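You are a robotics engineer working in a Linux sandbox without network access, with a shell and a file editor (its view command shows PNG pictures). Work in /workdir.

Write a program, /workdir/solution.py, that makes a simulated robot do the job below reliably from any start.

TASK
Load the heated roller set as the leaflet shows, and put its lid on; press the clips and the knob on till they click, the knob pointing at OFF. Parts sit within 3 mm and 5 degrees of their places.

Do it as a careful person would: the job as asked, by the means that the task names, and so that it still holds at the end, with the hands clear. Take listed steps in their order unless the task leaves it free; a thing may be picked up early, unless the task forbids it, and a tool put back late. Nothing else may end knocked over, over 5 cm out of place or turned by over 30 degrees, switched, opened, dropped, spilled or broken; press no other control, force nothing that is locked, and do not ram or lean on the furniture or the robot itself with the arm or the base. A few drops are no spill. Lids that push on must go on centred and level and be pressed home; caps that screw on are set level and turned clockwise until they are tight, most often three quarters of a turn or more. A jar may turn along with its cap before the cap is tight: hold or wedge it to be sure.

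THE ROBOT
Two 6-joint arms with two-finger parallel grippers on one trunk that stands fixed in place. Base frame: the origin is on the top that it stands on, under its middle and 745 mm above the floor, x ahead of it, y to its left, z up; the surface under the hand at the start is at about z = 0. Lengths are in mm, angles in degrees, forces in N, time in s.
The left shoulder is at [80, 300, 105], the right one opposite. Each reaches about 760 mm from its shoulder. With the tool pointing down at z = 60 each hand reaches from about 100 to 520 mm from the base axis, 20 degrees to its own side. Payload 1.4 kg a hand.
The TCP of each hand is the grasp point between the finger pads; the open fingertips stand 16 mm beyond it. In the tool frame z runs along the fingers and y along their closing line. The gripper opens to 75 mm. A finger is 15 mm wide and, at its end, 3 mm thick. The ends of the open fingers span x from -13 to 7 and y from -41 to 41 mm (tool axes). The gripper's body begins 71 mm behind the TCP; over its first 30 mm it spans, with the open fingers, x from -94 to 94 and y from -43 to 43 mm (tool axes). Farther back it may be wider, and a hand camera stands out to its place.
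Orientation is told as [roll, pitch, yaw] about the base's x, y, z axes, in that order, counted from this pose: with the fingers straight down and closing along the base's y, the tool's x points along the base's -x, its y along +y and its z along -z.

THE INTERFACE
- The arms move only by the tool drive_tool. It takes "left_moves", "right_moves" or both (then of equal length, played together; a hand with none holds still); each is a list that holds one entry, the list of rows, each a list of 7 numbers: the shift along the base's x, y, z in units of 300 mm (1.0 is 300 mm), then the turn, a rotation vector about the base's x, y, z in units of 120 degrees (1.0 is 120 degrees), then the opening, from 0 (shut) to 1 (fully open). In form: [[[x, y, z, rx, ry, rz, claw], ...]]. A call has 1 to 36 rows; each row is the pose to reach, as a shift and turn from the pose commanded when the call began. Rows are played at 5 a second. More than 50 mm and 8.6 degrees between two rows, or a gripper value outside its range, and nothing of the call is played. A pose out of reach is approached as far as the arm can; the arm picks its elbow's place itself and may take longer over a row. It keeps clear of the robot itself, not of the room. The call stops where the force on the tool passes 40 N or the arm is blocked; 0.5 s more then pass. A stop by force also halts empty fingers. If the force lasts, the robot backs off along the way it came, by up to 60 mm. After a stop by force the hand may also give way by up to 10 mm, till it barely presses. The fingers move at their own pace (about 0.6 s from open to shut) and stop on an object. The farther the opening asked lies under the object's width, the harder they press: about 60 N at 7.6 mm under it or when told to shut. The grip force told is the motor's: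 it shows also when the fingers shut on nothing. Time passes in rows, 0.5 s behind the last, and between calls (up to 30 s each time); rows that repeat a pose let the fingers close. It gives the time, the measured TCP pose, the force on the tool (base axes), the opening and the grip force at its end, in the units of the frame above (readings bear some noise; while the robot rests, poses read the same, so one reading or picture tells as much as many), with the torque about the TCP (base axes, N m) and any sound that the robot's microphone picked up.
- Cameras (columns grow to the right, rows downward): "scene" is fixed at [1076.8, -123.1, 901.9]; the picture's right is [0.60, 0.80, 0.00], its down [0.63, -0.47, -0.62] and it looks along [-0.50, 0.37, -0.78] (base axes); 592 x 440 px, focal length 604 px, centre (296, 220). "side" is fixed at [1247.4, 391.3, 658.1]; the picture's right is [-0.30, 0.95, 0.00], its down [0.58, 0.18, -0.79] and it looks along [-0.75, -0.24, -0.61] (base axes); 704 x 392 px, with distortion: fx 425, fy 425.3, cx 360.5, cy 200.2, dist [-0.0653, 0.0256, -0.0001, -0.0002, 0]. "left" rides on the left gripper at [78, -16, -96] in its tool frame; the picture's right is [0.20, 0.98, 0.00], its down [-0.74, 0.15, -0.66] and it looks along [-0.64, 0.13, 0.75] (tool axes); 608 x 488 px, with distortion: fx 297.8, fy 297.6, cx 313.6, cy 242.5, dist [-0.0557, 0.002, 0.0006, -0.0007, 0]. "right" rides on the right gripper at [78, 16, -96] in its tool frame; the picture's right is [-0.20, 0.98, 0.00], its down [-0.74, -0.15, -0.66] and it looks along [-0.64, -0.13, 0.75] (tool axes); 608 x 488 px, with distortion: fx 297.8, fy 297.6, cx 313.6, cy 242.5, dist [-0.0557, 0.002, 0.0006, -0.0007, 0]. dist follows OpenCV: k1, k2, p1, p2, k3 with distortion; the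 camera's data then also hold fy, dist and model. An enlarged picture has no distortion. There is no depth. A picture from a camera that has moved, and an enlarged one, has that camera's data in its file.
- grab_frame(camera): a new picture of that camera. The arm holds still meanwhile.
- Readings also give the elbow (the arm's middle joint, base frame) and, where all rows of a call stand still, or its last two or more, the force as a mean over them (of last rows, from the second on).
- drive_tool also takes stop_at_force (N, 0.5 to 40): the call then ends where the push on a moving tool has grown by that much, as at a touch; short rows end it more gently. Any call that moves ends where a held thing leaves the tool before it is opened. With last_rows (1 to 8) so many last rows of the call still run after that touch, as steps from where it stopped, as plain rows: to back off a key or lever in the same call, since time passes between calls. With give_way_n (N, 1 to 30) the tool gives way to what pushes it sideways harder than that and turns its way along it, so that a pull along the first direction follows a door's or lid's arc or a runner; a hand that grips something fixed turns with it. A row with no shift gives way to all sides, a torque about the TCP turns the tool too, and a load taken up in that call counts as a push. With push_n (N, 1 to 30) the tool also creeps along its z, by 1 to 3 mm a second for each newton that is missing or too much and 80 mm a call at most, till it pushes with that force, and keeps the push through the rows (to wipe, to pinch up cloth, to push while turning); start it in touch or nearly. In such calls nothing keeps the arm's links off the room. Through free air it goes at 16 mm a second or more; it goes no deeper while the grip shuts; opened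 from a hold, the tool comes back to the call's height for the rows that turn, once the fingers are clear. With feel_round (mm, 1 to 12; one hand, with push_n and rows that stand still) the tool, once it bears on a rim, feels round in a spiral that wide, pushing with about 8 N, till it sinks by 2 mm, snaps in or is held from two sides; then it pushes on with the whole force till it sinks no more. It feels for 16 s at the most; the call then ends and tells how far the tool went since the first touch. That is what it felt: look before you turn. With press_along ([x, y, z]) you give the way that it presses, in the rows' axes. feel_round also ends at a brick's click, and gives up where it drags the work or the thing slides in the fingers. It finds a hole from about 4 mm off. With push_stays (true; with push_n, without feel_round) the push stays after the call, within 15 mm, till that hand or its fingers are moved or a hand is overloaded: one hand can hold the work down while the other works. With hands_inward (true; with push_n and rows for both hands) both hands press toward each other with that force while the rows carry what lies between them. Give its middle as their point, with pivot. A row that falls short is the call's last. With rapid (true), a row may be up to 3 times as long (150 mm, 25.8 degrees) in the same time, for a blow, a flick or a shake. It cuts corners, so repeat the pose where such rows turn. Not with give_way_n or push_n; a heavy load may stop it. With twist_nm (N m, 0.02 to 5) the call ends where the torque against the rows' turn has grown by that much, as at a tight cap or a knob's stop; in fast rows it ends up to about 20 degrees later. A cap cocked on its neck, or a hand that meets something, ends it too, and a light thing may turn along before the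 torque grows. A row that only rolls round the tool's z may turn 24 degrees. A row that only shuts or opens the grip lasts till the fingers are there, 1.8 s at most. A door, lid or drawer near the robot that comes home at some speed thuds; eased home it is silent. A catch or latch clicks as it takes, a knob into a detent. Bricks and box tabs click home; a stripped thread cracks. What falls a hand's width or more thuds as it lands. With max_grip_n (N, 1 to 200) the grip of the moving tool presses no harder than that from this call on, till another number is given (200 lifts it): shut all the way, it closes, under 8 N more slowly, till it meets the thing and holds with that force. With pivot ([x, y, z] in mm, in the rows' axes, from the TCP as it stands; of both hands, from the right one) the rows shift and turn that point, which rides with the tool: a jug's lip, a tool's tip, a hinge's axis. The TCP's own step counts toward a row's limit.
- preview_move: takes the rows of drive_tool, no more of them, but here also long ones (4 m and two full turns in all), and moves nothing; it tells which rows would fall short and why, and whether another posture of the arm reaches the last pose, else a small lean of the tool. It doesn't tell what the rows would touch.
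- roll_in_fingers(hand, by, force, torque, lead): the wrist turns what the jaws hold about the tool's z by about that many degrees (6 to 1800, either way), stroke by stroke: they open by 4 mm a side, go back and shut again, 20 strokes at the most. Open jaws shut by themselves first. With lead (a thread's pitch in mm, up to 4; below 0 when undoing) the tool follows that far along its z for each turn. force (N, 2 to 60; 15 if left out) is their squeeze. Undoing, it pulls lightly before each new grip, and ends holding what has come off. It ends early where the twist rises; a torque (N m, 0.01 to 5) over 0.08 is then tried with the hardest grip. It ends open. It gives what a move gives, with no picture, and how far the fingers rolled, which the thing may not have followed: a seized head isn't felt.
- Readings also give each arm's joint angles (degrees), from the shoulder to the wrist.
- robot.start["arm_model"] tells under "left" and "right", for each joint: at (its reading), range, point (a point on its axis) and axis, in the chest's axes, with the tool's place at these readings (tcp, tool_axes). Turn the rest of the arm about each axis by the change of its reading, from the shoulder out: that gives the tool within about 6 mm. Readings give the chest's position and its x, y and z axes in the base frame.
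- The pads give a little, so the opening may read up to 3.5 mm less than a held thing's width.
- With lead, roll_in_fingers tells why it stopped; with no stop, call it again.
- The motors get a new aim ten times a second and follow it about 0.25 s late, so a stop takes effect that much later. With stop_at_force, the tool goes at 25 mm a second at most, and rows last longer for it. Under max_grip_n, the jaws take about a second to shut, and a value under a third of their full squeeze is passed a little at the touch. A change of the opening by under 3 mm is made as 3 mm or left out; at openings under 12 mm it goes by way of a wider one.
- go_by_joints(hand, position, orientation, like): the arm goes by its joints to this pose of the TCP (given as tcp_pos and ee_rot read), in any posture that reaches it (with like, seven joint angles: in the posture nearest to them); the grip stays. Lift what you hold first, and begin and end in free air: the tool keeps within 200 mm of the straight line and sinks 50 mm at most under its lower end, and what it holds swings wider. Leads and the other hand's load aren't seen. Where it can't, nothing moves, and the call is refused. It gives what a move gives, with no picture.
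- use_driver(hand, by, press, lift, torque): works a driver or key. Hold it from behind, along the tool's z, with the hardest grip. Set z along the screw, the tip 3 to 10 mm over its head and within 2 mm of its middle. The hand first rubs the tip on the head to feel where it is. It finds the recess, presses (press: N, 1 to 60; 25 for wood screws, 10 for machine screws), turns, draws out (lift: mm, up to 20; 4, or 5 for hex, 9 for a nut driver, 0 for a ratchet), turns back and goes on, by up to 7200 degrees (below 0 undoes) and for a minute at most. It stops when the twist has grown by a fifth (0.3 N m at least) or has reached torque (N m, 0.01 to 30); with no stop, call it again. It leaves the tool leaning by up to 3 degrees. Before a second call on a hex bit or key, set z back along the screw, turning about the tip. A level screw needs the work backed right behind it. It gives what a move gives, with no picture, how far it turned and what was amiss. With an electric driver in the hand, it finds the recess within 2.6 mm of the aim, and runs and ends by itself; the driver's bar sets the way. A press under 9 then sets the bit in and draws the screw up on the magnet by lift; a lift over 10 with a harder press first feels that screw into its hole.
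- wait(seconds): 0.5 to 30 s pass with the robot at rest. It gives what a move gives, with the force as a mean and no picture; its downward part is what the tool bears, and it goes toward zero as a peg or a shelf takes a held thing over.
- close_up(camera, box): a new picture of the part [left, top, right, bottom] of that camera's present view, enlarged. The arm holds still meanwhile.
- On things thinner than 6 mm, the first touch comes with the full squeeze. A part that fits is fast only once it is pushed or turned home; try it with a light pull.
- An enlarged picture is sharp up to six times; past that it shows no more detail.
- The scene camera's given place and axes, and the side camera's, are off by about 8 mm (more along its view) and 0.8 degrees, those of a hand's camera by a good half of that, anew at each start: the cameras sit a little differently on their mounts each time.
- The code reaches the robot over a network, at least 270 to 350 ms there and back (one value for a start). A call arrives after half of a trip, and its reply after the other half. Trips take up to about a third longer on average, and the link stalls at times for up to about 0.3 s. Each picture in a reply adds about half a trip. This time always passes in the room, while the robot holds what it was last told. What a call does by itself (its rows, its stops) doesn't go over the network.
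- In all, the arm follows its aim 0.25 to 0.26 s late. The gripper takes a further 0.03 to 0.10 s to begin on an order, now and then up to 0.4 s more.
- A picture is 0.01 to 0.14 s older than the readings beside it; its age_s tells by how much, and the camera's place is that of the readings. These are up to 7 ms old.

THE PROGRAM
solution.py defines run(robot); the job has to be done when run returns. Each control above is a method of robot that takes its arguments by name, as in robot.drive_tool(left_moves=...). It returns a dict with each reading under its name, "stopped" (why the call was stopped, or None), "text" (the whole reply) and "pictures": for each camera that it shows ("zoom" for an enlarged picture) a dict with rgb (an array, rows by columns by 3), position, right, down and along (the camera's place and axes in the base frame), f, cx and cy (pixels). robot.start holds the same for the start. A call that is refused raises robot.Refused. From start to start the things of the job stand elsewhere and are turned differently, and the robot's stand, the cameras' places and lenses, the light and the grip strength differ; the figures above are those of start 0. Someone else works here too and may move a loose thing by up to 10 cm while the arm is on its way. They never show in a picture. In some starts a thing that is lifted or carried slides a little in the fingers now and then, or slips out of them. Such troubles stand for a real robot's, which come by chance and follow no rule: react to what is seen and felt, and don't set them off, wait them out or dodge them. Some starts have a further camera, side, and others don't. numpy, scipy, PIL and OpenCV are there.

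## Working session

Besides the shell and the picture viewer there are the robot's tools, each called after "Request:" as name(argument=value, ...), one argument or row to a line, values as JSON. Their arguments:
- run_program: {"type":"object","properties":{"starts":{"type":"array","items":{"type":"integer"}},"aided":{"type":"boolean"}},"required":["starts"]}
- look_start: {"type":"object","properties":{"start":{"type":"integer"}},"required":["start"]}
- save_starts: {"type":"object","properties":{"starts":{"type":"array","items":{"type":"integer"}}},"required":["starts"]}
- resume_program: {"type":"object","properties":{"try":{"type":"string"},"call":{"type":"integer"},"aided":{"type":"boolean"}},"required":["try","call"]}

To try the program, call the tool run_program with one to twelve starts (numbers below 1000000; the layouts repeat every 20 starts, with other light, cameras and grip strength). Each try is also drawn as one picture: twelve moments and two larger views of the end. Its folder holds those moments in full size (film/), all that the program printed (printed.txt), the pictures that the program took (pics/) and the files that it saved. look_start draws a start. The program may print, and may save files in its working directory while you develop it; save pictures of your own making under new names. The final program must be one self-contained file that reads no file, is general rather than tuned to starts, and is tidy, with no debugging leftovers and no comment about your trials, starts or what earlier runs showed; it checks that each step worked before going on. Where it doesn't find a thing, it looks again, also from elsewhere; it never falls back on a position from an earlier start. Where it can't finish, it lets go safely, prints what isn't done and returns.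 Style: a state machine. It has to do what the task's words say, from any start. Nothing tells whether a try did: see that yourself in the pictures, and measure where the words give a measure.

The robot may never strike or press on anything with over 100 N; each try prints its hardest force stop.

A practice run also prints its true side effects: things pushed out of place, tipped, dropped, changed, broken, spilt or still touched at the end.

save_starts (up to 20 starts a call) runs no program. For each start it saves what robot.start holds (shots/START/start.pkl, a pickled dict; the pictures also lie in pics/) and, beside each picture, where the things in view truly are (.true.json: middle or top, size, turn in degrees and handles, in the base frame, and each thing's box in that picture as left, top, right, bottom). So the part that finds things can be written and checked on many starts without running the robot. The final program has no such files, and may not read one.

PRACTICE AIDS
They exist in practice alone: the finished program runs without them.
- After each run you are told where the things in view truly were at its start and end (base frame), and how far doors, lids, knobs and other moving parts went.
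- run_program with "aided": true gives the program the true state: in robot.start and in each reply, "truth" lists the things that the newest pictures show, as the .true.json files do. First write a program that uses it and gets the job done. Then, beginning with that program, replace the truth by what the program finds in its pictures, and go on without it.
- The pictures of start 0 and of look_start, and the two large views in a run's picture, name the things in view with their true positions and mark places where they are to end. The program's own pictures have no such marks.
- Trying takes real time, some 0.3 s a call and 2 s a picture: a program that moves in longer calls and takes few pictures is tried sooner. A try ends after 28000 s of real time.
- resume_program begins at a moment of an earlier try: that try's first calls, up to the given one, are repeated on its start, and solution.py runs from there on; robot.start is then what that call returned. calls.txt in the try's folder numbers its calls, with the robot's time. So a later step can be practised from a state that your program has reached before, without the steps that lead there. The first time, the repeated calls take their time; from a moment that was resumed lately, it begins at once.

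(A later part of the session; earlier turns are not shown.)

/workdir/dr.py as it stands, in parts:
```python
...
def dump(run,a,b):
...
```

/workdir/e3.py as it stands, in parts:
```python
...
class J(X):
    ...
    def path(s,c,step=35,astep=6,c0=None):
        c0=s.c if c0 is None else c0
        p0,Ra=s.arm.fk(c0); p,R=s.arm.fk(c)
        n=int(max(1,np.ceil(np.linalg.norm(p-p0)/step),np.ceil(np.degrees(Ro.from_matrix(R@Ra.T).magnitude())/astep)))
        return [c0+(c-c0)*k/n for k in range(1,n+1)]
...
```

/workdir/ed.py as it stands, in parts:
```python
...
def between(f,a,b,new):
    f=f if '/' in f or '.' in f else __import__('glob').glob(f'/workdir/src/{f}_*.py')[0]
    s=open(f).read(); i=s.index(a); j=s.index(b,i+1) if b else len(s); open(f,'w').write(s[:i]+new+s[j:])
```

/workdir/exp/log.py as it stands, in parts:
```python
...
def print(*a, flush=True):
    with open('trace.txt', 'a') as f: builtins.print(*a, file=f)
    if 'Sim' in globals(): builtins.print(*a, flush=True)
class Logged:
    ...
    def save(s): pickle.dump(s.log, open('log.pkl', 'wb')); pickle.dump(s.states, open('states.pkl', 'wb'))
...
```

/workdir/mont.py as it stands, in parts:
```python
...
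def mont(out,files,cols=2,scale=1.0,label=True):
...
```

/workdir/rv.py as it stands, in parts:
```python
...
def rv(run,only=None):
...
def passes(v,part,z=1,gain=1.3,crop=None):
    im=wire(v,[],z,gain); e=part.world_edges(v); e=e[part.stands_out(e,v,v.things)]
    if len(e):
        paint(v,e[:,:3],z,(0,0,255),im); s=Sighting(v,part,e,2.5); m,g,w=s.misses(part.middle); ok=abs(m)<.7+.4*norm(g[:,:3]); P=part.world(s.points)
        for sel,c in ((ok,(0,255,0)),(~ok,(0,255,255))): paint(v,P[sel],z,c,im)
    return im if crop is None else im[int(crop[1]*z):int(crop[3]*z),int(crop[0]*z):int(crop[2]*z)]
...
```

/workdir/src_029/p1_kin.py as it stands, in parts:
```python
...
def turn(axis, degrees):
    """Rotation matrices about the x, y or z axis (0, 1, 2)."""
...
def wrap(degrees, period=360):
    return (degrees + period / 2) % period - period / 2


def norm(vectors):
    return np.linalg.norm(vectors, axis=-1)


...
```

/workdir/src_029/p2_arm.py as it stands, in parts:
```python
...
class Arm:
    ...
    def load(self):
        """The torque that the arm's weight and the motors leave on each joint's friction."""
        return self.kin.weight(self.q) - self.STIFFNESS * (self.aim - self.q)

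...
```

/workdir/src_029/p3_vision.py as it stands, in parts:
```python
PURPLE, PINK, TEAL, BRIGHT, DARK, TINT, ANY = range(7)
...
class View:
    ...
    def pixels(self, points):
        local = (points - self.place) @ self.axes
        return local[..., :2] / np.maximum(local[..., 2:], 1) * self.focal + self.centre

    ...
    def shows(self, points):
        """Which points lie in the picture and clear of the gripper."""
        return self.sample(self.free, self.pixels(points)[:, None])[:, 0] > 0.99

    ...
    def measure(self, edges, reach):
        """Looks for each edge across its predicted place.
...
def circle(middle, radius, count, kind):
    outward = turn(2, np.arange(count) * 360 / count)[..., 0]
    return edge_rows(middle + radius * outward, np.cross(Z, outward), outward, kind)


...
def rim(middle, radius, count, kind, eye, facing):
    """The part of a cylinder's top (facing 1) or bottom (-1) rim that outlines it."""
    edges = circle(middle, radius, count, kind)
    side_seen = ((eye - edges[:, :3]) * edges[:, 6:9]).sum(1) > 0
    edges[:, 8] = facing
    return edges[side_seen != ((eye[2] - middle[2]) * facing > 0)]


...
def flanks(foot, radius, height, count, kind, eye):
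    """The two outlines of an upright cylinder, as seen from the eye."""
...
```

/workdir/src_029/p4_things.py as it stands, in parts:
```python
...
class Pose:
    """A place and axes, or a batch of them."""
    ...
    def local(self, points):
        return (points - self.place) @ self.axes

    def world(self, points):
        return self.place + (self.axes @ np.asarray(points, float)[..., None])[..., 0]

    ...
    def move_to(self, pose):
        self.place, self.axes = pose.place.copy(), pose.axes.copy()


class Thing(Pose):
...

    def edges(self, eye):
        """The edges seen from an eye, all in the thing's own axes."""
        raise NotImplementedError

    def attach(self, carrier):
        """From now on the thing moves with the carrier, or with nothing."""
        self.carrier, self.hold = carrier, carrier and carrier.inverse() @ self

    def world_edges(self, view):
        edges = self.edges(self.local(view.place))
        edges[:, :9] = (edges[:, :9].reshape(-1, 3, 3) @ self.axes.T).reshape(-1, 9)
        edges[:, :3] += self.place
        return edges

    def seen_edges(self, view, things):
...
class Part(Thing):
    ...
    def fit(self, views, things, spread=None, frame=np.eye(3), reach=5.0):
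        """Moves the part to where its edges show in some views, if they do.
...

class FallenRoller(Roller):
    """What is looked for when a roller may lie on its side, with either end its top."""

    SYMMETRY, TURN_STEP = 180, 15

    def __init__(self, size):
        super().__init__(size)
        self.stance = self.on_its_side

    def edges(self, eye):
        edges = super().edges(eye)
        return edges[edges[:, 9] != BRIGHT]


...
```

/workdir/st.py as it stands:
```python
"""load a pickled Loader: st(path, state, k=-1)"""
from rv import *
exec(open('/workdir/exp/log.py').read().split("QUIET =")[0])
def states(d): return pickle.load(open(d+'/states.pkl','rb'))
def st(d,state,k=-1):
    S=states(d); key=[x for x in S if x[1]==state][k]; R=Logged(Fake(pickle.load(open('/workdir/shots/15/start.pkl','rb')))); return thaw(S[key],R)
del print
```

```bash
cd /workdir && cat > k22.py <<'E'
from st import *
import multiprocessing as mp
np.set_printoptions(precision=1,suppress=True,linewidth=200,sign=' ')
def one(run):
    L=pickle.load(open(f'runs/{run}/log.pkl','rb')); S=states('runs/'+run); out=[]
    ks=[i for i,l in enumerate(L) if 'things' in l and any(t[0]=='Roller' and t[4]=='Hand' for t in l['things'])]
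    for i,v in rv(run,ks).items():
        part=[t for t in v.things if t.carrier is v.hand][0]
        Hs=[t for l in L[:i+1] for t in l.get('truth',[]) if t['name']=='roller heater'][-1]; Ht=Pose([*Hs['centre'][:2],0],turn(2,wrap(Hs['yaw']-180)))
        T=sorted([(norm(Ht.local(np.array(t['centre']))-v.H.local(part.middle)),Ht.local(np.array(t['centre'])),t['tilt']) for t in v.truth if t['name']==part.name],key=lambda x:x[0])
        if not T or T[0][0]>35: continue
        true=v.H.world(T[0][1]); before=part+0; R=[]
        near, far = [1.5, 0.7, 1.5, 0.6, 1.2, part.TWIST], [6, 1.5, 6, 1, 10, 3 * part.TWIST]
        e0=part.middle-true
        for spread, reach, slid in ((near, 3, 0), (far, 10, 0), (far, 10, 9), (far, 10, 18)):
            part.move_to(before + -slid * Z)
            f,s=part.fit([v], v.things, np.array(spread), v.hand.axes, reach); R.append((f,s,part.middle-true,part.middle-before.world(31*Z),np.degrees(np.arccos(min(1,part.axes[:,2]@before.axes[:,2])))))
        out.append((run,i,part.name,np.degrees(np.arccos(-v.hand.axes[2,2])),e0,T[0][2],R))
    return out
if __name__=='__main__':
    runs=sorted(os.path.basename(d) for d in glob.glob('runs/029_*')+glob.glob('runs/026_*'))
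    with mp.Pool(2) as p: D=sum(p.map(one,runs),[])
    pickle.dump(D,open('/tmp/hold.pkl','wb')); print(len(D))
E
OMP_NUM_THREADS=1 timeout 560 python3 k22.py; cat > k23.py <<'E'
import pickle,numpy as np
np.set_printoptions(precision=1,suppress=True,linewidth=200,sign=' ')
D=pickle.load(open('/tmp/hold.pkl','rb')); n=np.linalg.norm
f=np.array([[r[0] for r in d[6]] for d in D]); print(np.percentile(f[:,0],[1,5,10,25,50]))
for d in D:
    R=d[6]
    if R[0][0]<=0.85: print(d[0][:3],d[0][9:],d[1],d[2][:1],'l%.0f'%d[3],'e0',d[4],'|',' | '.join('%.2f e%4.1f m%4.1f t%.0f'%(r[0],n(r[2]),n(r[3]),r[4]) for r in R))
E
python3 k23.py | cut -c1-200
```

```text
646
[ 0.4  0.8  0.8  1.   1. ]
026 40 82 l l40 e0 [ 4.9 -1.3 -2. ] | 0.83 e 6.7 m 1.9 t1 | 0.84 e 1.2 m 6.5 t2 | 0.94 e 1.6 m 7.0 t0 | 0.42 e20.6 m18.0 t0
026 42 88 l l46 e0 [ 5.3 -0.2 19.1] | 0.42 e19.8 m 0.0 t0 | 0.48 e19.8 m 0.0 t0 | 0.43 e11.4 m 9.0 t0 | 1.00 e 0.7 m20.0 t8
026 42 91 l l48 e0 [  4.3   0.1  19.4] | 0.61 e18.9 m 2.5 t0 | 0.65 e20.3 m 3.4 t4 | 0.50 e11.2 m 9.0 t0 | 0.89 e 1.3 m20.0 t6
026 42 93 l l44 e0 [ 3.9 -0.6 18.6] | 0.41 e19.0 m 0.0 t0 | 0.35 e19.0 m 0.0 t0 | 0.59 e 5.4 m13.8 t11 | 0.83 e 1.1 m19.2 t8
026 42 96 l l49 e0 [  2.2   0.4  18.3] | 0.58 e18.9 m 0.9 t0 | 0.62 e16.1 m 2.7 t8 | 0.66 e 5.2 m13.6 t11 | 0.89 e 1.5 m18.8 t6
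026 42 98 l l44 e0 [ 3.6 -0.5 18.8] | 0.41 e19.1 m 0.0 t0 | 0.35 e19.1 m 0.0 t0 | 0.59 e 5.6 m13.8 t11 | 0.83 e 0.9 m19.5 t9
026 42 101 l l49 e0 [ 2.1 -0.3 19.6] | 0.56 e19.7 m 0.4 t0 | 0.62 e17.2 m 2.7 t7 | 0.63 e 5.8 m14.0 t12 | 0.89 e 1.3 m19.1 t7
026 42 103 l l44 e0 [ 3.6 -0.3 19.2] | 0.35 e19.5 m 0.0 t0 | 0.36 e19.5 m 0.0 t0 | 0.59 e 6.6 m13.4 t10 | 0.73 e 9.7 m21.9 t10
026 42 106 l l49 e0 [  2.2   0.5  18.9] | 0.56 e19.0 m 0.5 t0 | 0.62 e16.1 m 3.0 t8 | 0.63 e 5.6 m13.8 t12 | 0.89 e 1.4 m19.0 t8
026 42 108 l l44 e0 [ 4.2 -1.  18.4] | 0.44 e18.9 m 0.0 t0 | 0.39 e18.9 m 0.0 t0 | 0.50 e10.3 m 9.0 t0 | 0.73 e 9.9 m20.9 t9
026 42 111 l l49 e0 [ 2.4 -1.3 18.7] | 0.58 e19.0 m 0.3 t0 | 0.62 e16.5 m 2.4 t10 | 0.66 e 5.3 m13.7 t13 | 0.88 e 0.9 m18.8 t9
026 42 113 l l44 e0 [ 4.3 -1.8 18.5] | 0.50 e19.1 m 0.0 t0 | 0.39 e19.1 m 0.0 t0 | 0.70 e 5.9 m16.7 t11 | 0.73 e10.3 m21.1 t10
026 42 116 l l49 e0 [ 2.8 -1.1 18.5] | 0.58 e19.0 m 0.2 t0 | 0.59 e16.4 m 2.5 t9 | 0.63 e 4.4 m14.4 t16 | 0.88 e 0.5 m18.9 t9
026 42 118 l l44 e0 [ 4.3 -1.7 18.4] | 0.44 e19.0 m 0.0 t0 | 0.44 e19.0 m 0.0 t0 | 0.70 e 5.4 m16.4 t11 | 0.73 e10.1 m21.0 t11
026 42 121 l l48 e0 [ 2.6 -1.5 19. ] | 0.60 e18.5 m 1.0 t0 | 0.59 e16.6 m 2.8 t9 | 0.62 e 5.7 m13.7 t10 | 0.91 e 1.5 m18.9 t9
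026 42 123 l l45 e0 [ 3.9 -1.6 18.1] | 0.41 e18.6 m 0.0 t0 | 0.50 e18.6 m 0.0 t0 | 0.68 e 8.3 m18.4 t6 | 0.82 e 1.8 m19.0 t16
026 42 126 l l48 e0 [ 2.7 -0.9 17.7] | 0.60 e17.7 m 0.8 t0 | 0.61 e15.2 m 2.7 t8 | 0.81 e 3.5 m17.0 t6 | 0.91 e 1.1 m17.9 t10
026 42 128 l l45 e0 [ 3.1 -1.1 17.8] | 0.41 e18.1 m 0.0 t0 | 0.47 e18.1 m 0.0 t0 | 0.73 e 9.7 m19.8 t12 | 0.86 e 1.0 m18.6 t16
026 42 131 l l49 e0 [ 2.  -1.1 17.6] | 0.56 e17.2 m 1.1 t0 | 0.63 e14.8 m 3.0 t9 | 0.63 e 1.7 m16.8 t9 | 0.83 e 4.4 m16.9 t4
026 42 133 l l45 e0 [ 2.3 -1.6 16.7] | 0.47 e16.9 m 0.0 t0 | 0.50 e16.9 m 0.0 t0 | 0.57 e 5.0 m12.4 t8 | 0.91 e 1.5 m17.8 t17
026 42 136 l l49 e0 [ 1.7 -0.8 16.9] | 0.64 e15.3 m 1.9 t1 | 0.65 e14.2 m 3.0 t7 | 0.88 e 0.4 m17.1 t12 | 0.80 e 4.3 m16.2 t3
026 42 138 l l46 e0 [ 2.1 -1.4 15.3] | 0.50 e15.5 m 0.0 t0 | 0.50 e15.5 m 0.0 t0 | 0.86 e 1.7 m16.1 t18 | 0.91 e 1.6 m16.1 t18
026 46 80 l l39 e0 [ 3.8 -1.6 -2.7] | 0.84 e 3.9 m 1.1 t1 | 1.00 e 0.6 m 4.7 t1 | 0.94 e 0.5 m 4.8 t1 | 0.38 e21.1 m18.0 t0
026 48 315 s l31 e0 [ 0.5  1.3 -1. ] | 0.83 e 1.1 m 1.5 t0 | 0.77 e 4.7 m 3.8 t8 | 0.80 e 5.4 m 4.4 t7 | 0.50 e19.0 m18.0 t0
026 49 81 l l41 e0 [-0.7  0.3 -0.2] | 0.78 e 0.7 m 0.6 t1 | 0.83 e 1.1 m 1.0 t3 | 0.84 e 5.8 m 6.3 t6 | 0.60 e 8.5 m 8.2 t4
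026 49 234 s l40 e0 [ 4.3  0.4 -2.3] | 0.82 e 3.2 m 1.9 t0 | 0.85 e 2.5 m 2.5 t6 | 0.86 e 2.4 m 2.6 t5 | 0.36 e20.7 m18.0 t0
026 51 335 s l36 e0 [ 1.6  0.2 -0.5] | 0.79 e 1.1 m 1.7 t1 | 0.88 e 3.3 m 3.0 t10 | 0.88 e 3.5 m 3.0 t10 | 0.92 e 3.4 m 3.5 t10
026 51 337 s l35 e0 [ 0.5  0.4  0. ] | 0.83 e 0.7 m 0.4 t0 | 0.96 e 4.2 m 4.2 t8 | 0.81 e 4.2 m 4.2 t9 | 0.69 e 9.0 m 9.0 t9
029 31 224 m l40 e0 [-0.3  0.2  0.4] | 0.81 e 1.2 m 0.7 t1 | 0.77 e 3.0 m 2.5 t2 | 0.79 e 6.3 m 6.7 t3 | 0.50 e17.6 m18.0 t0
029 31 226 m l40 e0 [-0.9  0.4  0.8] | 0.73 e 2.3 m 1.0 t0 | 1.00 e 6.2 m 7.4 t12 | 0.84 e 4.0 m 4.4 t5 | 0.43 e17.2 m18.0 t0
029 31 303 s l35 e0 [ 0.7  0.   0.1] | 0.81 e 1.7 m 1.1 t0 | 1.00 e 9.9 m 9.4 t4 | 1.00 e10.7 m10.2 t2 | 0.36 e17.9 m18.0 t0
029 33 122 l l41 e0 [ 2.5 -0.6  1.8] | 0.72 e 0.9 m 3.2 t1 | 0.80 e 1.0 m 2.8 t3 | 0.89 e 1.4 m 3.4 t1 | 0.81 e10.4 m 9.6 t12
029 33 124 l l39 e0 [ 0.4  0.1 -0.9] | 0.83 e 1.0 m 0.4 t0 | 0.95 e13.1 m12.3 t9 | 1.00 e13.6 m12.8 t6 | 0.58 e12.7 m11.7 t4
029 33 134 l l45 e0 [11.5 -4.7 -6.7] | 0.85 e14.8 m 0.7 t0 | 0.85 e15.5 m 1.4 t1 | 0.85 e15.7 m 1.7 t4 | 0.32 e27.7 m18.0 t0
029 33 180 l l36 e0 [-0.1 -0.6 -0.3] | 0.75 e 1.2 m 1.0 t0 | 0.76 e12.8 m12.4 t1 | 0.76 e12.8 m12.4 t1 | 0.36 e18.3 m18.0 t0
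029 33 182 l l29 e0 [-0.5  0.1  0.3] | 0.82 e 0.6 m 0.1 t1 | 0.56 e 0.4 m 1.0 t1 | 0.82 e 8.2 m 8.2 t2 | 0.82 e 8.3 m 8.3 t3
029 33 190 l l37 e0 [-0.5 -0.1 -0.2] | 0.77 e 0.7 m 0.2 t0 | 0.48 e 0.6 m 0.0 t0 | 0.45 e 9.2 m 9.0 t0 | 0.41 e18.2 m18.0 t0
029 33 192 l l37 e0 [-0.5 -0.1 -0.1] | 0.83 e 1.1 m 0.6 t0 | 0.78 e 2.2 m 1.8 t2 | 0.74 e 6.0 m 5.6 t11 | 0.36 e18.2 m18.0 t0
029 33 200 l l38 e0 [-1.7 -0.2 -0.1] | 0.74 e 1.6 m 0.1 t0 | 0.50 e 1.7 m 0.0 t0 | 0.50 e 9.3 m 9.0 t0 | 0.50 e18.2 m18.0 t0
029 33 202 l l38 e0 [-1.2  0.5  0.2] | 0.76 e 1.5 m 0.2 t0 | 0.47 e 1.3 m 0.0 t0 | 0.79 e 6.2 m 7.1 t15 | 0.63 e 7.4 m 8.0 t6
029 33 212 l l37 e0 [-0.3 -0.5 -0. ] | 0.72 e 0.8 m 0.4 t0 | 0.47 e 0.6 m 0.0 t0 | 0.63 e 2.5 m 2.3 t5 | 0.56 e 9.3 m 9.3 t12
029 33 222 l l36 e0 [-0.6 -0.   0.1] | 0.82 e 0.8 m 0.2 t0 | 0.67 e 3.3 m 3.2 t8 | 0.76 e 3.4 m 3.2 t8 | 0.59 e 9.5 m 9.4 t1
029 33 232 l l37 e0 [-1.2 -0.4 -0.5] | 0.82 e 1.1 m 0.3 t0 | 0.67 e 8.6 m 8.6 t11 | 0.67 e 8.8 m 8.7 t7 | 0.67 e 9.7 m 8.8 t5
029 33 240 l l35 e0 [-1.4  0.5  0.2] | 0.84 e 0.7 m 0.8 t0 | 0.76 e16.2 m17.5 t1 | 0.50 e 9.0 m 9.0 t0 | 0.50 e17.9 m18.0 t0
029 33 250 l l36 e0 [-0.6 -0.4 -0.4] | 0.79 e 1.6 m 0.9 t0 | 0.65 e 9.6 m 9.4 t8 | 0.59 e 9.2 m 9.0 t8 | 0.56 e 8.4 m 7.8 t7
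029 33 262 l l35 e0 [-0.5 -0.1 -0.8] | 0.83 e 0.9 m 0.4 t0 | 0.72 e 9.2 m 8.8 t18 | 0.81 e 4.0 m 3.3 t7 | 0.63 e10.6 m10.2 t13
029 33 270 l l34 e0 [ 0.   0.1 -0.5] | 0.70 e 0.4 m 0.2 t0 | 0.50 e 0.5 m 0.0 t0 | 0.44 e 9.5 m 9.0 t0 | 0.50 e18.5 m18.0 t0
029 33 280 l l33 e0 [-0.9 -0.6 -0.5] | 0.78 e 1.3 m 0.1 t0 | 0.79 e 1.0 m 0.6 t4 | 0.50 e 9.6 m 9.0 t0 | 0.43 e18.6 m18.0 t0
029 36 124 l l40 e0 [ 0.4 -0.3  0. ] | 0.82 e 1.2 m 0.7 t0 | 1.00 e 7.7 m 7.3 t1 | 1.00 e 7.8 m 7.4 t1 | 0.58 e 8.4 m 8.4 t1
029 36 215 m l35 e0 [ 3.3 -1.4 -2.5] | 0.68 e 0.6 m 3.8 t1 | 0.72 e 3.5 m 1.0 t4 | 0.49 e12.1 m 9.0 t0 | 0.41 e20.8 m18.0 t0
029 42 100 l l40 e0 [ 3.8 -1.2 -2.8] | 0.85 e 6.5 m 1.8 t1 | 1.00 e 4.5 m 1.1 t6 | 1.00 e 4.8 m 0.9 t6 | 0.25 e21.1 m18.0 t0
029 42 306 s l32 e0 [ 1.1  0.1  0.3] | 0.82 e 0.9 m 0.5 t1 | 0.75 e12.7 m12.1 t3 | 0.79 e12.9 m12.3 t3 | 0.81 e 8.4 m 8.1 t4
029 42 308 s l32 e0 [ 0.7 -0.2 -0.1] | 0.81 e 0.9 m 0.2 t0 | 0.80 e10.9 m10.3 t5 | 0.76 e11.6 m11.0 t5 | 0.50 e18.2 m18.0 t0
029 44 106 l l39 e0 [ 0.9 -0.7 -1.7] | 0.76 e 4.3 m 2.5 t1 | 0.86 e 0.7 m 2.2 t2 | 1.00 e 1.1 m 1.0 t1 | 0.32 e19.7 m18.0 t0
029 44 108 l l39 e0 [ 0.1 -0.1 -0.1] | 0.82 e 3.9 m 3.7 t1 | 0.94 e 8.8 m 8.6 t3 | 0.94 e 9.0 m 8.8 t4 | 0.55 e 8.8 m 8.6 t2
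029 50 137 l l40 e0 [ 1.9 -1.5 -1.6] | 0.78 e 6.0 m 3.2 t1 | 0.94 e 7.9 m 5.1 t3 | 0.94 e 1.8 m 1.1 t3 | 0.40 e19.7 m18.0 t0
029 50 139 l l43 e0 [ 6.8 -2.8 -3.1] | 0.84 e 8.4 m 0.5 t0 | 0.75 e 9.1 m 1.3 t3 | 0.84 e 9.5 m 1.6 t3 | 0.29 e22.4 m18.0 t0
029 50 174 m l56 e0 [-0.6 -0.1  0.1] | 0.82 e 1.1 m 0.6 t0 | 0.89 e 1.3 m 0.8 t1 | 0.93 e 1.3 m 0.8 t1 | 0.35 e17.9 m18.0 t0
029 51 119 l l39 e0 [ 3.  -0.3 -2.6] | 0.67 e 5.5 m 1.8 t0 | 0.79 e 1.0 m 3.1 t2 | 0.79 e10.7 m 7.0 t1 | 0.39 e20.8 m18.0 t0
029 54 119 l l40 e0 [-0.3  0.6 -0.2] | 0.82 e 0.6 m 1.0 t0 | 1.00 e 7.2 m 7.5 t3 | 0.94 e 7.4 m 7.7 t3 | 0.78 e 7.1 m 7.3 t3
029 54 301 s l35 e0 [ 2.6  0.7 -1.9] | 0.81 e 6.7 m 3.4 t1 | 1.00 e 7.6 m 4.5 t3 | 1.00 e 8.0 m 4.8 t2 | 0.43 e20.1 m18.0 t0
029 54 303 s l32 e0 [ 5.2  1.1 -5.9] | 0.81 e 6.2 m 2.3 t1 | 0.84 e 4.4 m 7.1 t6 | 0.80 e 4.1 m 6.8 t6 | 0.29 e24.5 m18.0 t0
029 57 101 l l40 e0 [ 2.4 -0.8 -2.1] | 0.68 e 5.9 m 2.7 t1 | 0.80 e 0.1 m 3.2 t3 | 1.00 e 1.0 m 2.3 t2 | 0.30 e20.3 m18.0 t0
029 59 93 l l44 e0 [ 3.6 -2.8 -2.7] | 0.85 e 3.2 m 2.3 t1 | 0.79 e 2.6 m 7.6 t2 | 0.92 e 1.2 m 4.3 t7 | 0.39 e21.2 m18.0 t0
029 59 293 s l39 e0 [-0.9 -1.3  0.2] | 0.75 e 1.7 m 1.7 t1 | 0.94 e 5.4 m 6.4 t3 | 0.94 e 5.6 m 6.5 t2 | 0.37 e17.9 m18.0 t0
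029 59 313 s l32 e0 [-0.1 -0.2 -0.4] | 0.75 e 0.4 m 0.8 t1 | 0.72 e 9.6 m 9.4 t6 | 0.60 e 9.2 m 9.0 t3 | 0.41 e18.4 m18.0 t0
```

```bash
cd /workdir && cat > k24.py <<'E'
from st import *
ims=[]
for a in sys.argv[1:]:
    run,k=a.split(':'); k=int(k); v=rv(run,[k])[k]; part=[t for t in v.things if t.carrier is v.hand][0]
    c=v.pixels(part.middle); x0=int(np.clip(c[0]-100,0,408)); y0=int(np.clip(c[1]-120,0,268))
    im=passes(v,part,3,1.2); m=cv2.resize(v.free,None,fx=3,fy=3,interpolation=cv2.INTER_NEAREST); cs,_=cv2.findContours(m.astype(np.uint8),cv2.RETR_LIST,cv2.CHAIN_APPROX_SIMPLE); cv2.drawContours(im,cs,-1,(0,160,0),1)
    ims.append(im[3*y0:3*(y0+220),3*x0:3*(x0+200)])
mont('v/a.png',ims,3)
E
python3 k24.py 029_start33:124 029_start36:124 029_start31:303 029_start31:226 029_start51:119 029_start50:137
```

```text
(no output)
```

View /workdir/v/a.png

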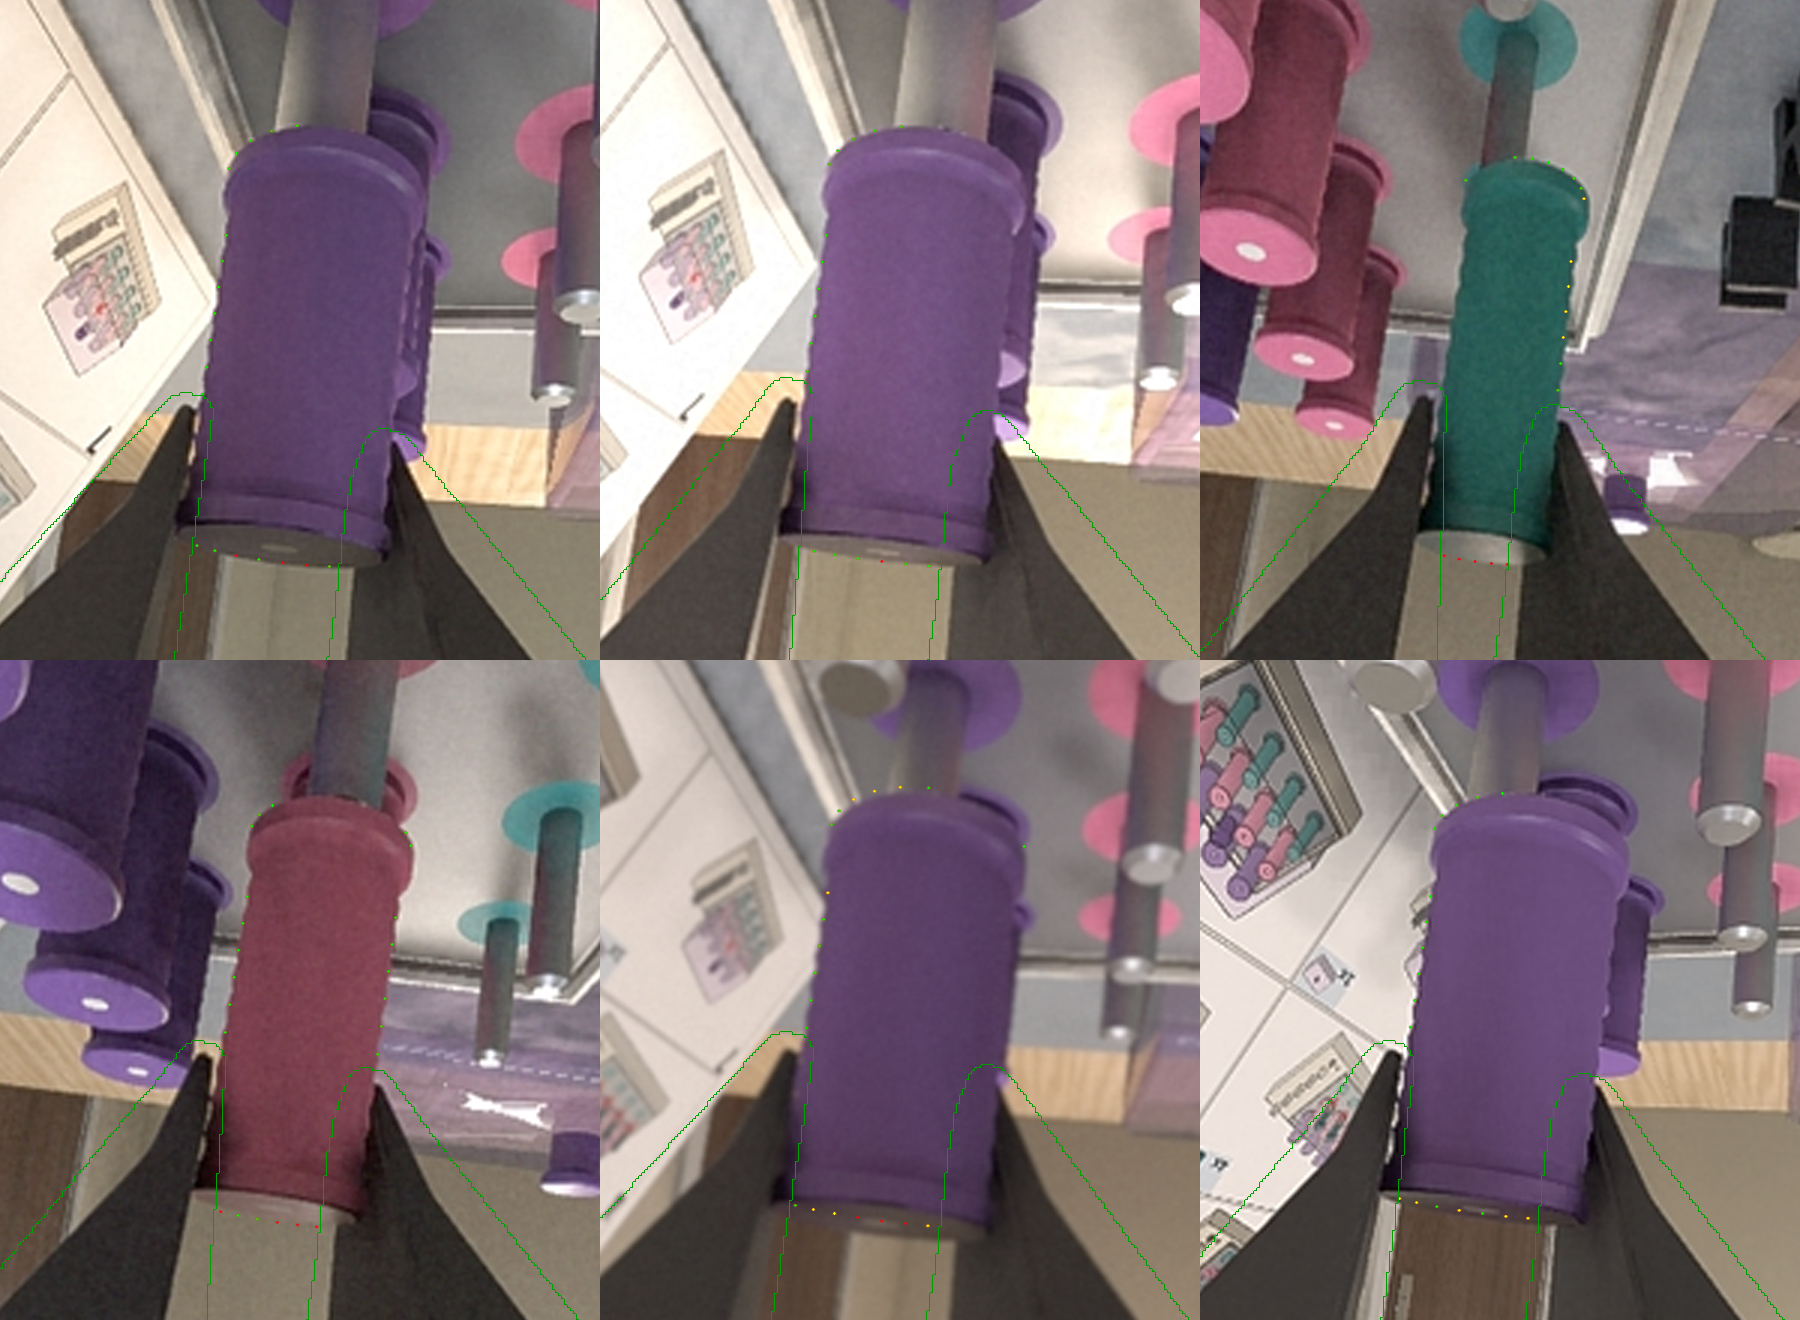

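```bash
cd /workdir && cat > k25.py <<'E'
from st import *
import multiprocessing as mp
np.set_printoptions(precision=2,suppress=True,linewidth=200,sign=' ')
def one(run):
    L=pickle.load(open(f'runs/{run}/log.pkl','rb')); out=[]
    ks=[i for i,l in enumerate(L) if 'things' in l and any(t[0]=='Roller' and t[4]=='Hand' for t in l['things'])]
    for i,v in rv(run,ks).items():
        part=[t for t in v.things if t.carrier is v.hand][0]
        eye=part.local(v.place); sine=(eye[2]-62)/norm(eye-62*Z); row=[sine]
        c=circle(62*Z,part.radius,48,part.colour); side=((eye-c[:,:3])*c[:,6:9]).sum(1)/norm(eye-c[:,:3]); c[:,6:9]=Z
        for sel,kind in ((side>.5,part.colour),(side<-.5,part.colour),(side<-.5,ANY)):
            e=c[sel].copy(); e[:,9]=kind; e[:,:9]=(e[:,:9].reshape(-1,3,3)@part.axes.T).reshape(-1,9); e[:,:3]+=part.place
            e=e[v.shows(e[:,:3])]
            if len(e)<3: row+=[np.nan,np.nan]; continue
            n,f,ok=v.measure(e,2.5); d=((f-v.pixels(e[:,:3]))*n).sum(1); row+=[ok.mean(),np.median(d[ok]) if ok.any() else np.nan]
        out.append(row+[part.colour])
    return out
if __name__=='__main__':
    runs=sorted(os.path.basename(d) for d in glob.glob('runs/029_*')+glob.glob('runs/026_*') if '026_start42' not in d)
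    with mp.Pool(2) as p: D=np.array(sum(p.map(one,runs),[]))
    np.save('/tmp/graze.npy',D)
    for a in np.arange(-.3,.5,.04):
        s=(D[:,0]>=a)&(D[:,0]<a+.04)
        if s.any(): print('%.2f n%3d'%(a,s.sum()),'near',np.nanmean(D[s,1]).round(2),np.nanmedian(D[s,2]).round(2),'far',np.nanmean(D[s,3]).round(2),np.nanmedian(D[s,4]).round(2),'farANY',np.nanmean(D[s,5]).round(2),np.nanmedian(D[s,6]).round(2))
E
OMP_NUM_THREADS=1 timeout 560 python3 k25.py 2>&1 | grep -v Warn
```

```text
-0.26 n 21 near 0.91 0.02 far 0.04 0.71 farANY 0.34 0.2
-0.22 n 23 near 1.0 -0.0 far 0.24 1.42 farANY 0.64 0.55
-0.18 n 58 near 0.98 0.06 far 0.45 -0.06 farANY 0.87 0.02
-0.14 n 34 near 1.0 0.06 far 0.48 0.03 farANY 0.85 -0.24
-0.10 n 35 near 1.0 0.0 far 0.55 3.38 farANY 0.84 3.2
-0.06 n 41 near 1.0 -0.04 far 0.98 2.26 farANY 1.0 2.56
-0.02 n 36 near 1.0 0.03 far 1.0 0.17 farANY 1.0 0.11
0.02 n 46 near 0.98 1.72 far 0.98 -0.05 farANY 1.0 -0.09
0.06 n 20 near 0.63 1.26 far 0.91 -0.05 farANY 0.99 0.02
0.10 n 34 near 0.72 -0.34 far 0.83 -0.12 farANY 0.97 -0.09
0.14 n 33 near 0.89 -0.76 far 0.77 -0.12 farANY 0.97 -0.09
0.18 n 34 near 0.93 -0.95 far 0.91 -0.07 farANY 0.99 -0.06
0.22 n 51 near 0.98 -0.21 far 0.91 -0.0 farANY 1.0 0.02
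0.26 n 29 near 0.91 -0.04 far 0.91 -0.19 farANY 1.0 -0.19
0.30 n 70 near 0.79 0.35 far 0.94 -0.1 farANY 0.94 -0.07
0.34 n 33 near 0.8 -0.26 far 0.95 -0.03 farANY 1.0 -0.03
0.38 n 19 near 0.88 -0.12 far 0.88 -0.01 farANY 1.0 0.02
0.42 n  6 near 0.88 -0.38 far 0.81 -0.31 farANY 1.0 -0.31
```

```bash
cd /workdir && python3 - <<'E'
from ed import *
between('p4','''    def edges(self, eye):
        top = self.HEIGHT * Z
        edges = [rim(top, self.radius, 24''','''class FallenRoller''','''    def edges(self, eye):
        """Seen at a glancing angle the top loses its colour, and its whole rim shows."""
        top, slant = self.HEIGHT * Z, (eye[2] - self.HEIGHT) / norm(eye[:2])
        edges = [circle(top, self.radius, 24, ANY) if 0.02 < slant < 0.35
                 else rim(top, self.radius, 24, self.colour, eye, 1),
                 flanks(9 * Z, self.radius - 1.2, 42, 9, self.colour, eye)]
        if not isinstance(self.carrier, Heater):
            edges.append(rim(0 * Z, self.radius, 24, self.colour, eye, -1))
        if slant > 0.35:
            edges.append(circle(top, 3.1, 8, BRIGHT))
        return np.vstack(edges)


''')
E
cat ed.py; grep -n -A14 "def edges" src/p4_things.py | sed -n 35,60p; head -12 ms.py; OMP_NUM_THREADS=1 timeout 560 python3 k22.py; python3 k23.py | cut -c1-200
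```

```text
def sub(f,a,b,n=1):
    f=f if '/' in f or '.' in f else __import__('glob').glob(f'/workdir/src/{f}_*.py')[0]
    s=open(f).read(); assert s.count(a)>=1,(f,a); assert n==0 or s.count(a)==1,('many',a); s=s.replace(a,b); open(f,'w').write(s)
def between(f,a,b,new):
    f=f if '/' in f or '.' in f else __import__('glob').glob(f'/workdir/src/{f}_*.py')[0]
    s=open(f).read(); i=s.index(a); j=s.index(b,i+1) if b else len(s); open(f,'w').write(s[:i]+new+s[j:])
260-        top, slant = self.HEIGHT * Z, (eye[2] - self.HEIGHT) / norm(eye[:2])
261-        edges = [circle(top, self.radius, 24, ANY) if 0.02 < slant < 0.35
262-                 else rim(top, self.radius, 24, self.colour, eye, 1),
263-                 flanks(9 * Z, self.radius - 1.2, 42, 9, self.colour, eye)]
264-        if not isinstance(self.carrier, Heater):
265-            edges.append(rim(0 * Z, self.radius, 24, self.colour, eye, -1))
266-        if slant > 0.35:
267-            edges.append(circle(top, 3.1, 8, BRIGHT))
268-        return np.vstack(edges)
269-
270-
271-class FallenRoller(Roller):
272-    """What is looked for when a roller may lie on its side, with either end its top."""
--
280:    def edges(self, eye):
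281-        edges = super().edges(eye)
282-        return edges[edges[:, 9] != BRIGHT]
283-
284-
285-class Clip(Part):
286-    """Its jaws face each other along x; the slot between them runs along y.
287-
288-    It is taken across its jaws only to get it out of a tight place.
289-    """
290-
291-    name, width = "clip", 24.0
from rp import *
def loadV(run):
    out={}
    for d in pickle.load(open(f'/tmp/V_{run}.pkl','rb')):
        v=View.__new__(View); v.__dict__=d; out[int(v.f[-12:-9])]=v
    return out
def tri(V,obs):
    A=np.zeros((3,3));b=np.zeros(3)
    for k,u in obs.items():
        v=V[k]; r=v.rays(np.array(u,float)); r/=norm(r); P=np.eye(3)-np.outer(r,r); A+=P; b+=P@v.place
    p=np.linalg.solve(A,b); return p,[float(np.round(norm(V[k].pixels(p)-u),1)) for k,u in obs.items()]
def on(v,u,axis,val):
646
[ 0.4  0.8  0.9  1.   1. ]
026 40 82 l l40 e0 [ 4.9 -1.3 -2. ] | 0.57 e 4.8 m 1.1 t3 | 0.96 e 1.1 m 6.5 t1 | 0.94 e 2.5 m 7.9 t1 | 0.42 e20.6 m18.0 t0
026 42 88 l l46 e0 [ 5.3 -0.2 19.1] | 0.42 e19.8 m 0.0 t0 | 0.48 e19.8 m 0.0 t0 | 0.50 e11.4 m 9.0 t0 | 1.00 e 0.6 m20.0 t8
026 42 91 l l48 e0 [  4.3   0.1  19.4] | 0.61 e18.9 m 2.5 t0 | 0.65 e20.3 m 3.4 t4 | 0.59 e 3.7 m16.2 t5 | 0.89 e 1.4 m20.0 t6
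026 42 93 l l44 e0 [ 3.9 -0.6 18.6] | 0.41 e19.0 m 0.0 t0 | 0.35 e19.0 m 0.0 t0 | 0.59 e 4.8 m14.2 t12 | 0.50 e 3.9 m18.0 t0
026 42 96 l l49 e0 [  2.2   0.4  18.3] | 0.58 e18.9 m 0.9 t0 | 0.62 e16.1 m 2.7 t8 | 0.89 e 1.5 m18.9 t6 | 0.89 e 1.5 m18.6 t8
026 42 98 l l44 e0 [ 3.6 -0.5 18.8] | 0.41 e19.1 m 0.0 t0 | 0.35 e19.1 m 0.0 t0 | 0.79 e 8.3 m20.6 t6 | 0.59 e 3.7 m16.0 t16
026 42 101 l l49 e0 [ 2.1 -0.3 19.6] | 0.56 e19.7 m 0.4 t0 | 0.62 e17.2 m 2.7 t7 | 0.89 e 1.8 m18.6 t8 | 0.89 e 1.2 m19.1 t7
026 42 103 l l44 e0 [ 3.6 -0.3 19.2] | 0.35 e19.5 m 0.0 t0 | 0.36 e19.5 m 0.0 t0 | 0.79 e 8.0 m20.2 t6 | 0.59 e 4.1 m15.8 t17
026 42 106 l l49 e0 [  2.2   0.5  18.9] | 0.56 e19.0 m 0.5 t0 | 0.62 e16.1 m 3.0 t8 | 0.63 e 5.0 m14.3 t13 | 0.88 e 1.5 m18.9 t8
026 42 108 l l44 e0 [ 4.2 -1.  18.4] | 0.44 e18.9 m 0.0 t0 | 0.39 e18.9 m 0.0 t0 | 0.76 e 8.7 m19.6 t6 | 0.78 e 0.7 m18.9 t9
026 42 111 l l49 e0 [ 2.4 -1.3 18.7] | 0.58 e19.0 m 0.3 t0 | 0.62 e16.5 m 2.4 t10 | 0.89 e 1.3 m18.3 t7 | 0.88 e 0.9 m18.8 t9
026 42 113 l l44 e0 [ 4.3 -1.8 18.5] | 0.50 e19.1 m 0.0 t0 | 0.39 e19.1 m 0.0 t0 | 0.50 e10.6 m 9.0 t0 | 0.59 e 4.3 m15.1 t17
026 42 116 l l49 e0 [ 2.8 -1.1 18.5] | 0.58 e19.0 m 0.2 t0 | 0.59 e16.4 m 2.5 t9 | 0.88 e 0.8 m18.4 t8 | 0.88 e 0.5 m18.9 t9
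026 42 118 l l44 e0 [ 4.3 -1.7 18.4] | 0.44 e19.0 m 0.0 t0 | 0.44 e19.0 m 0.0 t0 | 0.50 e10.5 m 9.0 t0 | 0.73 e 9.8 m20.8 t10
026 42 121 l l48 e0 [ 2.6 -1.5 19. ] | 0.60 e18.5 m 1.0 t0 | 0.59 e16.6 m 2.8 t9 | 0.63 e 5.0 m14.4 t17 | 0.91 e 1.5 m18.9 t10
026 42 123 l l45 e0 [ 3.9 -1.6 18.1] | 0.41 e18.6 m 0.0 t0 | 0.50 e18.6 m 0.0 t0 | 0.68 e 8.4 m18.4 t7 | 0.82 e 1.5 m18.9 t15
026 42 126 l l48 e0 [ 2.7 -0.9 17.7] | 0.60 e17.7 m 0.8 t0 | 0.61 e15.2 m 2.7 t8 | 0.63 e 4.6 m13.4 t18 | 0.91 e 1.1 m17.9 t10
026 42 128 l l45 e0 [ 3.1 -1.1 17.8] | 0.41 e18.1 m 0.0 t0 | 0.47 e18.1 m 0.0 t0 | 0.73 e 9.5 m19.8 t12 | 0.86 e 0.7 m18.4 t15
026 42 131 l l49 e0 [ 2.  -1.1 17.6] | 0.56 e17.2 m 1.1 t0 | 0.63 e14.8 m 3.0 t9 | 0.82 e 4.5 m16.8 t5 | 0.83 e 4.4 m17.0 t4
026 42 133 l l45 e0 [ 2.3 -1.6 16.7] | 0.47 e16.9 m 0.0 t0 | 0.50 e16.9 m 0.0 t0 | 0.57 e 5.1 m12.1 t11 | 0.91 e 1.5 m17.8 t17
026 42 136 l l49 e0 [ 1.7 -0.8 16.9] | 0.64 e15.3 m 1.9 t1 | 0.65 e14.2 m 3.0 t7 | 0.91 e 1.0 m16.9 t11 | 0.88 e 0.4 m17.2 t13
026 42 138 l l46 e0 [ 2.1 -1.4 15.3] | 0.50 e15.5 m 0.0 t0 | 0.50 e15.5 m 0.0 t0 | 0.86 e 1.3 m15.9 t17 | 0.91 e 1.5 m16.0 t18
026 46 80 l l39 e0 [ 3.8 -1.6 -2.7] | 0.84 e 3.2 m 1.9 t3 | 1.00 e 0.5 m 4.8 t1 | 0.91 e 4.8 m 0.4 t4 | 0.31 e21.1 m18.0 t0
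026 46 276 s l35 e0 [ 3.3  0.1 -2.5] | 0.79 e 5.1 m 1.4 t1 | 0.95 e 4.5 m 0.8 t5 | 0.95 e 4.5 m 0.8 t4 | 0.44 e20.8 m18.0 t0
026 46 278 s l34 e0 [ 4.1  0.  -3.3] | 0.78 e 5.7 m 1.0 t2 | 1.00 e 5.9 m 1.7 t8 | 1.00 e 5.7 m 1.6 t8 | 0.36 e21.7 m18.0 t0
026 48 100 l l40 e0 [ 5.1 -0.5 -4.6] | 0.76 e 3.6 m 3.5 t4 | 1.00 e 1.2 m 5.8 t4 | 1.00 e 2.7 m 9.2 t3 | 0.35 e23.1 m18.0 t0
026 49 234 s l40 e0 [ 4.3  0.4 -2.3] | 0.65 e 3.1 m 1.9 t2 | 0.85 e 2.5 m 2.5 t5 | 1.00 e 2.5 m 2.7 t5 | 0.29 e20.7 m18.0 t0
026 51 144 l l40 e0 [ 3.4 -0.4 -2.7] | 0.67 e 5.3 m 1.2 t4 | 0.79 e 3.4 m 1.1 t4 | 1.00 e 3.8 m 0.8 t4 | 0.34 e21.0 m18.0 t0
026 51 253 m l39 e0 [ 4.   0.  -3.7] | 0.76 e 5.3 m 1.7 t3 | 0.93 e 6.4 m 1.8 t1 | 0.86 e 6.3 m 1.3 t5 | 0.30 e22.1 m18.0 t0
029 33 122 l l41 e0 [ 2.5 -0.6  1.8] | 0.83 e 1.0 m 2.9 t2 | 1.00 e 1.0 m 3.4 t0 | 0.95 e 3.1 m 3.8 t2 | 0.80 e15.1 m14.6 t5
029 33 134 l l45 e0 [11.5 -4.7 -6.7] | 0.85 e12.5 m 1.7 t3 | 0.95 e14.8 m 0.7 t1 | 0.89 e15.9 m 1.8 t2 | 0.23 e27.7 m18.0 t0
029 33 180 l l36 e0 [-0.1 -0.6 -0.3] | 0.83 e 1.1 m 0.9 t1 | 0.87 e 5.7 m 5.8 t1 | 0.62 e 9.9 m 9.6 t14 | 0.39 e18.3 m18.0 t0
029 33 190 l l37 e0 [-0.5 -0.1 -0.2] | 0.84 e 0.7 m 0.2 t0 | 0.81 e 1.3 m 0.8 t0 | 0.55 e 2.7 m 2.2 t8 | 0.41 e18.2 m18.0 t0
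029 33 192 l l37 e0 [-0.5 -0.1 -0.1] | 0.83 e 1.7 m 1.2 t1 | 0.92 e 2.3 m 1.9 t2 | 0.50 e 9.2 m 9.0 t0 | 0.55 e13.5 m13.1 t5
029 33 200 l l38 e0 [-1.7 -0.2 -0.1] | 0.84 e 1.7 m 0.1 t1 | 0.84 e 1.9 m 0.3 t1 | 0.56 e 7.0 m 6.7 t3 | 0.59 e 8.7 m 8.0 t5
029 33 202 l l38 e0 [-1.2  0.5  0.2] | 0.82 e 1.6 m 0.3 t1 | 0.86 e 7.1 m 5.8 t1 | 0.83 e 8.7 m 9.6 t6 | 0.44 e17.9 m18.0 t0
029 33 212 l l37 e0 [-0.3 -0.5 -0. ] | 0.78 e 1.0 m 0.7 t1 | 0.79 e 6.4 m 6.2 t1 | 0.65 e 6.5 m 6.5 t13 | 0.75 e14.2 m14.3 t12
029 33 232 l l37 e0 [-1.2 -0.4 -0.5] | 0.82 e 1.3 m 0.0 t1 | 0.86 e 1.3 m 0.1 t1 | 0.71 e 9.3 m 9.2 t8 | 0.38 e18.5 m18.0 t0
029 33 250 l l36 e0 [-0.6 -0.4 -0.4] | 0.83 e 1.8 m 1.2 t1 | 0.88 e 2.0 m 1.5 t1 | 0.69 e 9.3 m 9.1 t8 | 0.64 e 9.0 m 8.4 t5
029 33 270 l l34 e0 [ 0.   0.1 -0.5] | 0.80 e 0.6 m 0.2 t1 | 0.77 e 0.8 m 0.7 t1 | 0.72 e 1.0 m 1.0 t1 | 0.46 e18.5 m18.0 t0
029 33 280 l l33 e0 [-0.9 -0.6 -0.5] | 0.79 e 1.4 m 0.2 t0 | 0.79 e 1.5 m 0.3 t1 | 0.50 e 9.6 m 9.0 t0 | 0.45 e18.6 m18.0 t0
029 42 100 l l40 e0 [ 3.8 -1.2 -2.8] | 0.77 e 5.1 m 0.8 t2 | 1.00 e 4.6 m 1.1 t6 | 0.95 e 5.1 m 1.0 t6 | 0.35 e21.1 m18.0 t0
029 42 102 l l40 e0 [ 5.  -2.1 -3.7] | 0.78 e 6.6 m 0.7 t2 | 1.00 e 6.1 m 1.1 t5 | 0.74 e 7.6 m 1.1 t2 | 0.56 e13.8 m 8.1 t9
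029 47 222 m l39 e0 [ 4.3 -2.  -3.3] | 0.75 e 4.6 m 1.2 t2 | 1.00 e 5.2 m 0.6 t1 | 1.00 e 5.4 m 0.9 t5 | 0.39 e21.9 m18.0 t0
029 50 139 l l43 e0 [ 6.8 -2.8 -3.1] | 0.79 e 7.8 m 0.2 t2 | 0.84 e 9.0 m 1.1 t3 | 0.84 e 9.7 m 1.9 t4 | 0.26 e22.4 m18.0 t0
029 50 174 m l56 e0 [-0.6 -0.1  0.1] | 0.82 e 1.1 m 0.6 t0 | 0.89 e 1.3 m 0.8 t1 | 0.93 e 1.3 m 0.8 t1 | 0.35 e17.9 m18.0 t0
029 51 119 l l39 e0 [ 3.  -0.3 -2.6] | 0.75 e 5.2 m 1.6 t1 | 0.83 e 9.8 m 6.1 t4 | 0.94 e 2.9 m 1.3 t1 | 0.48 e20.8 m18.0 t0
029 51 121 l l38 e0 [ 4.4 -1.5 -2.7] | 0.74 e 5.8 m 0.5 t2 | 1.00 e 9.4 m 4.1 t5 | 1.00 e 9.4 m 4.0 t5 | 0.26 e21.2 m18.0 t0
029 57 101 l l40 e0 [ 2.4 -0.8 -2.1] | 0.60 e 5.6 m 2.4 t3 | 0.92 e 0.8 m 2.5 t2 | 0.94 e 1.4 m 1.9 t2 | 0.37 e20.3 m18.0 t0
```

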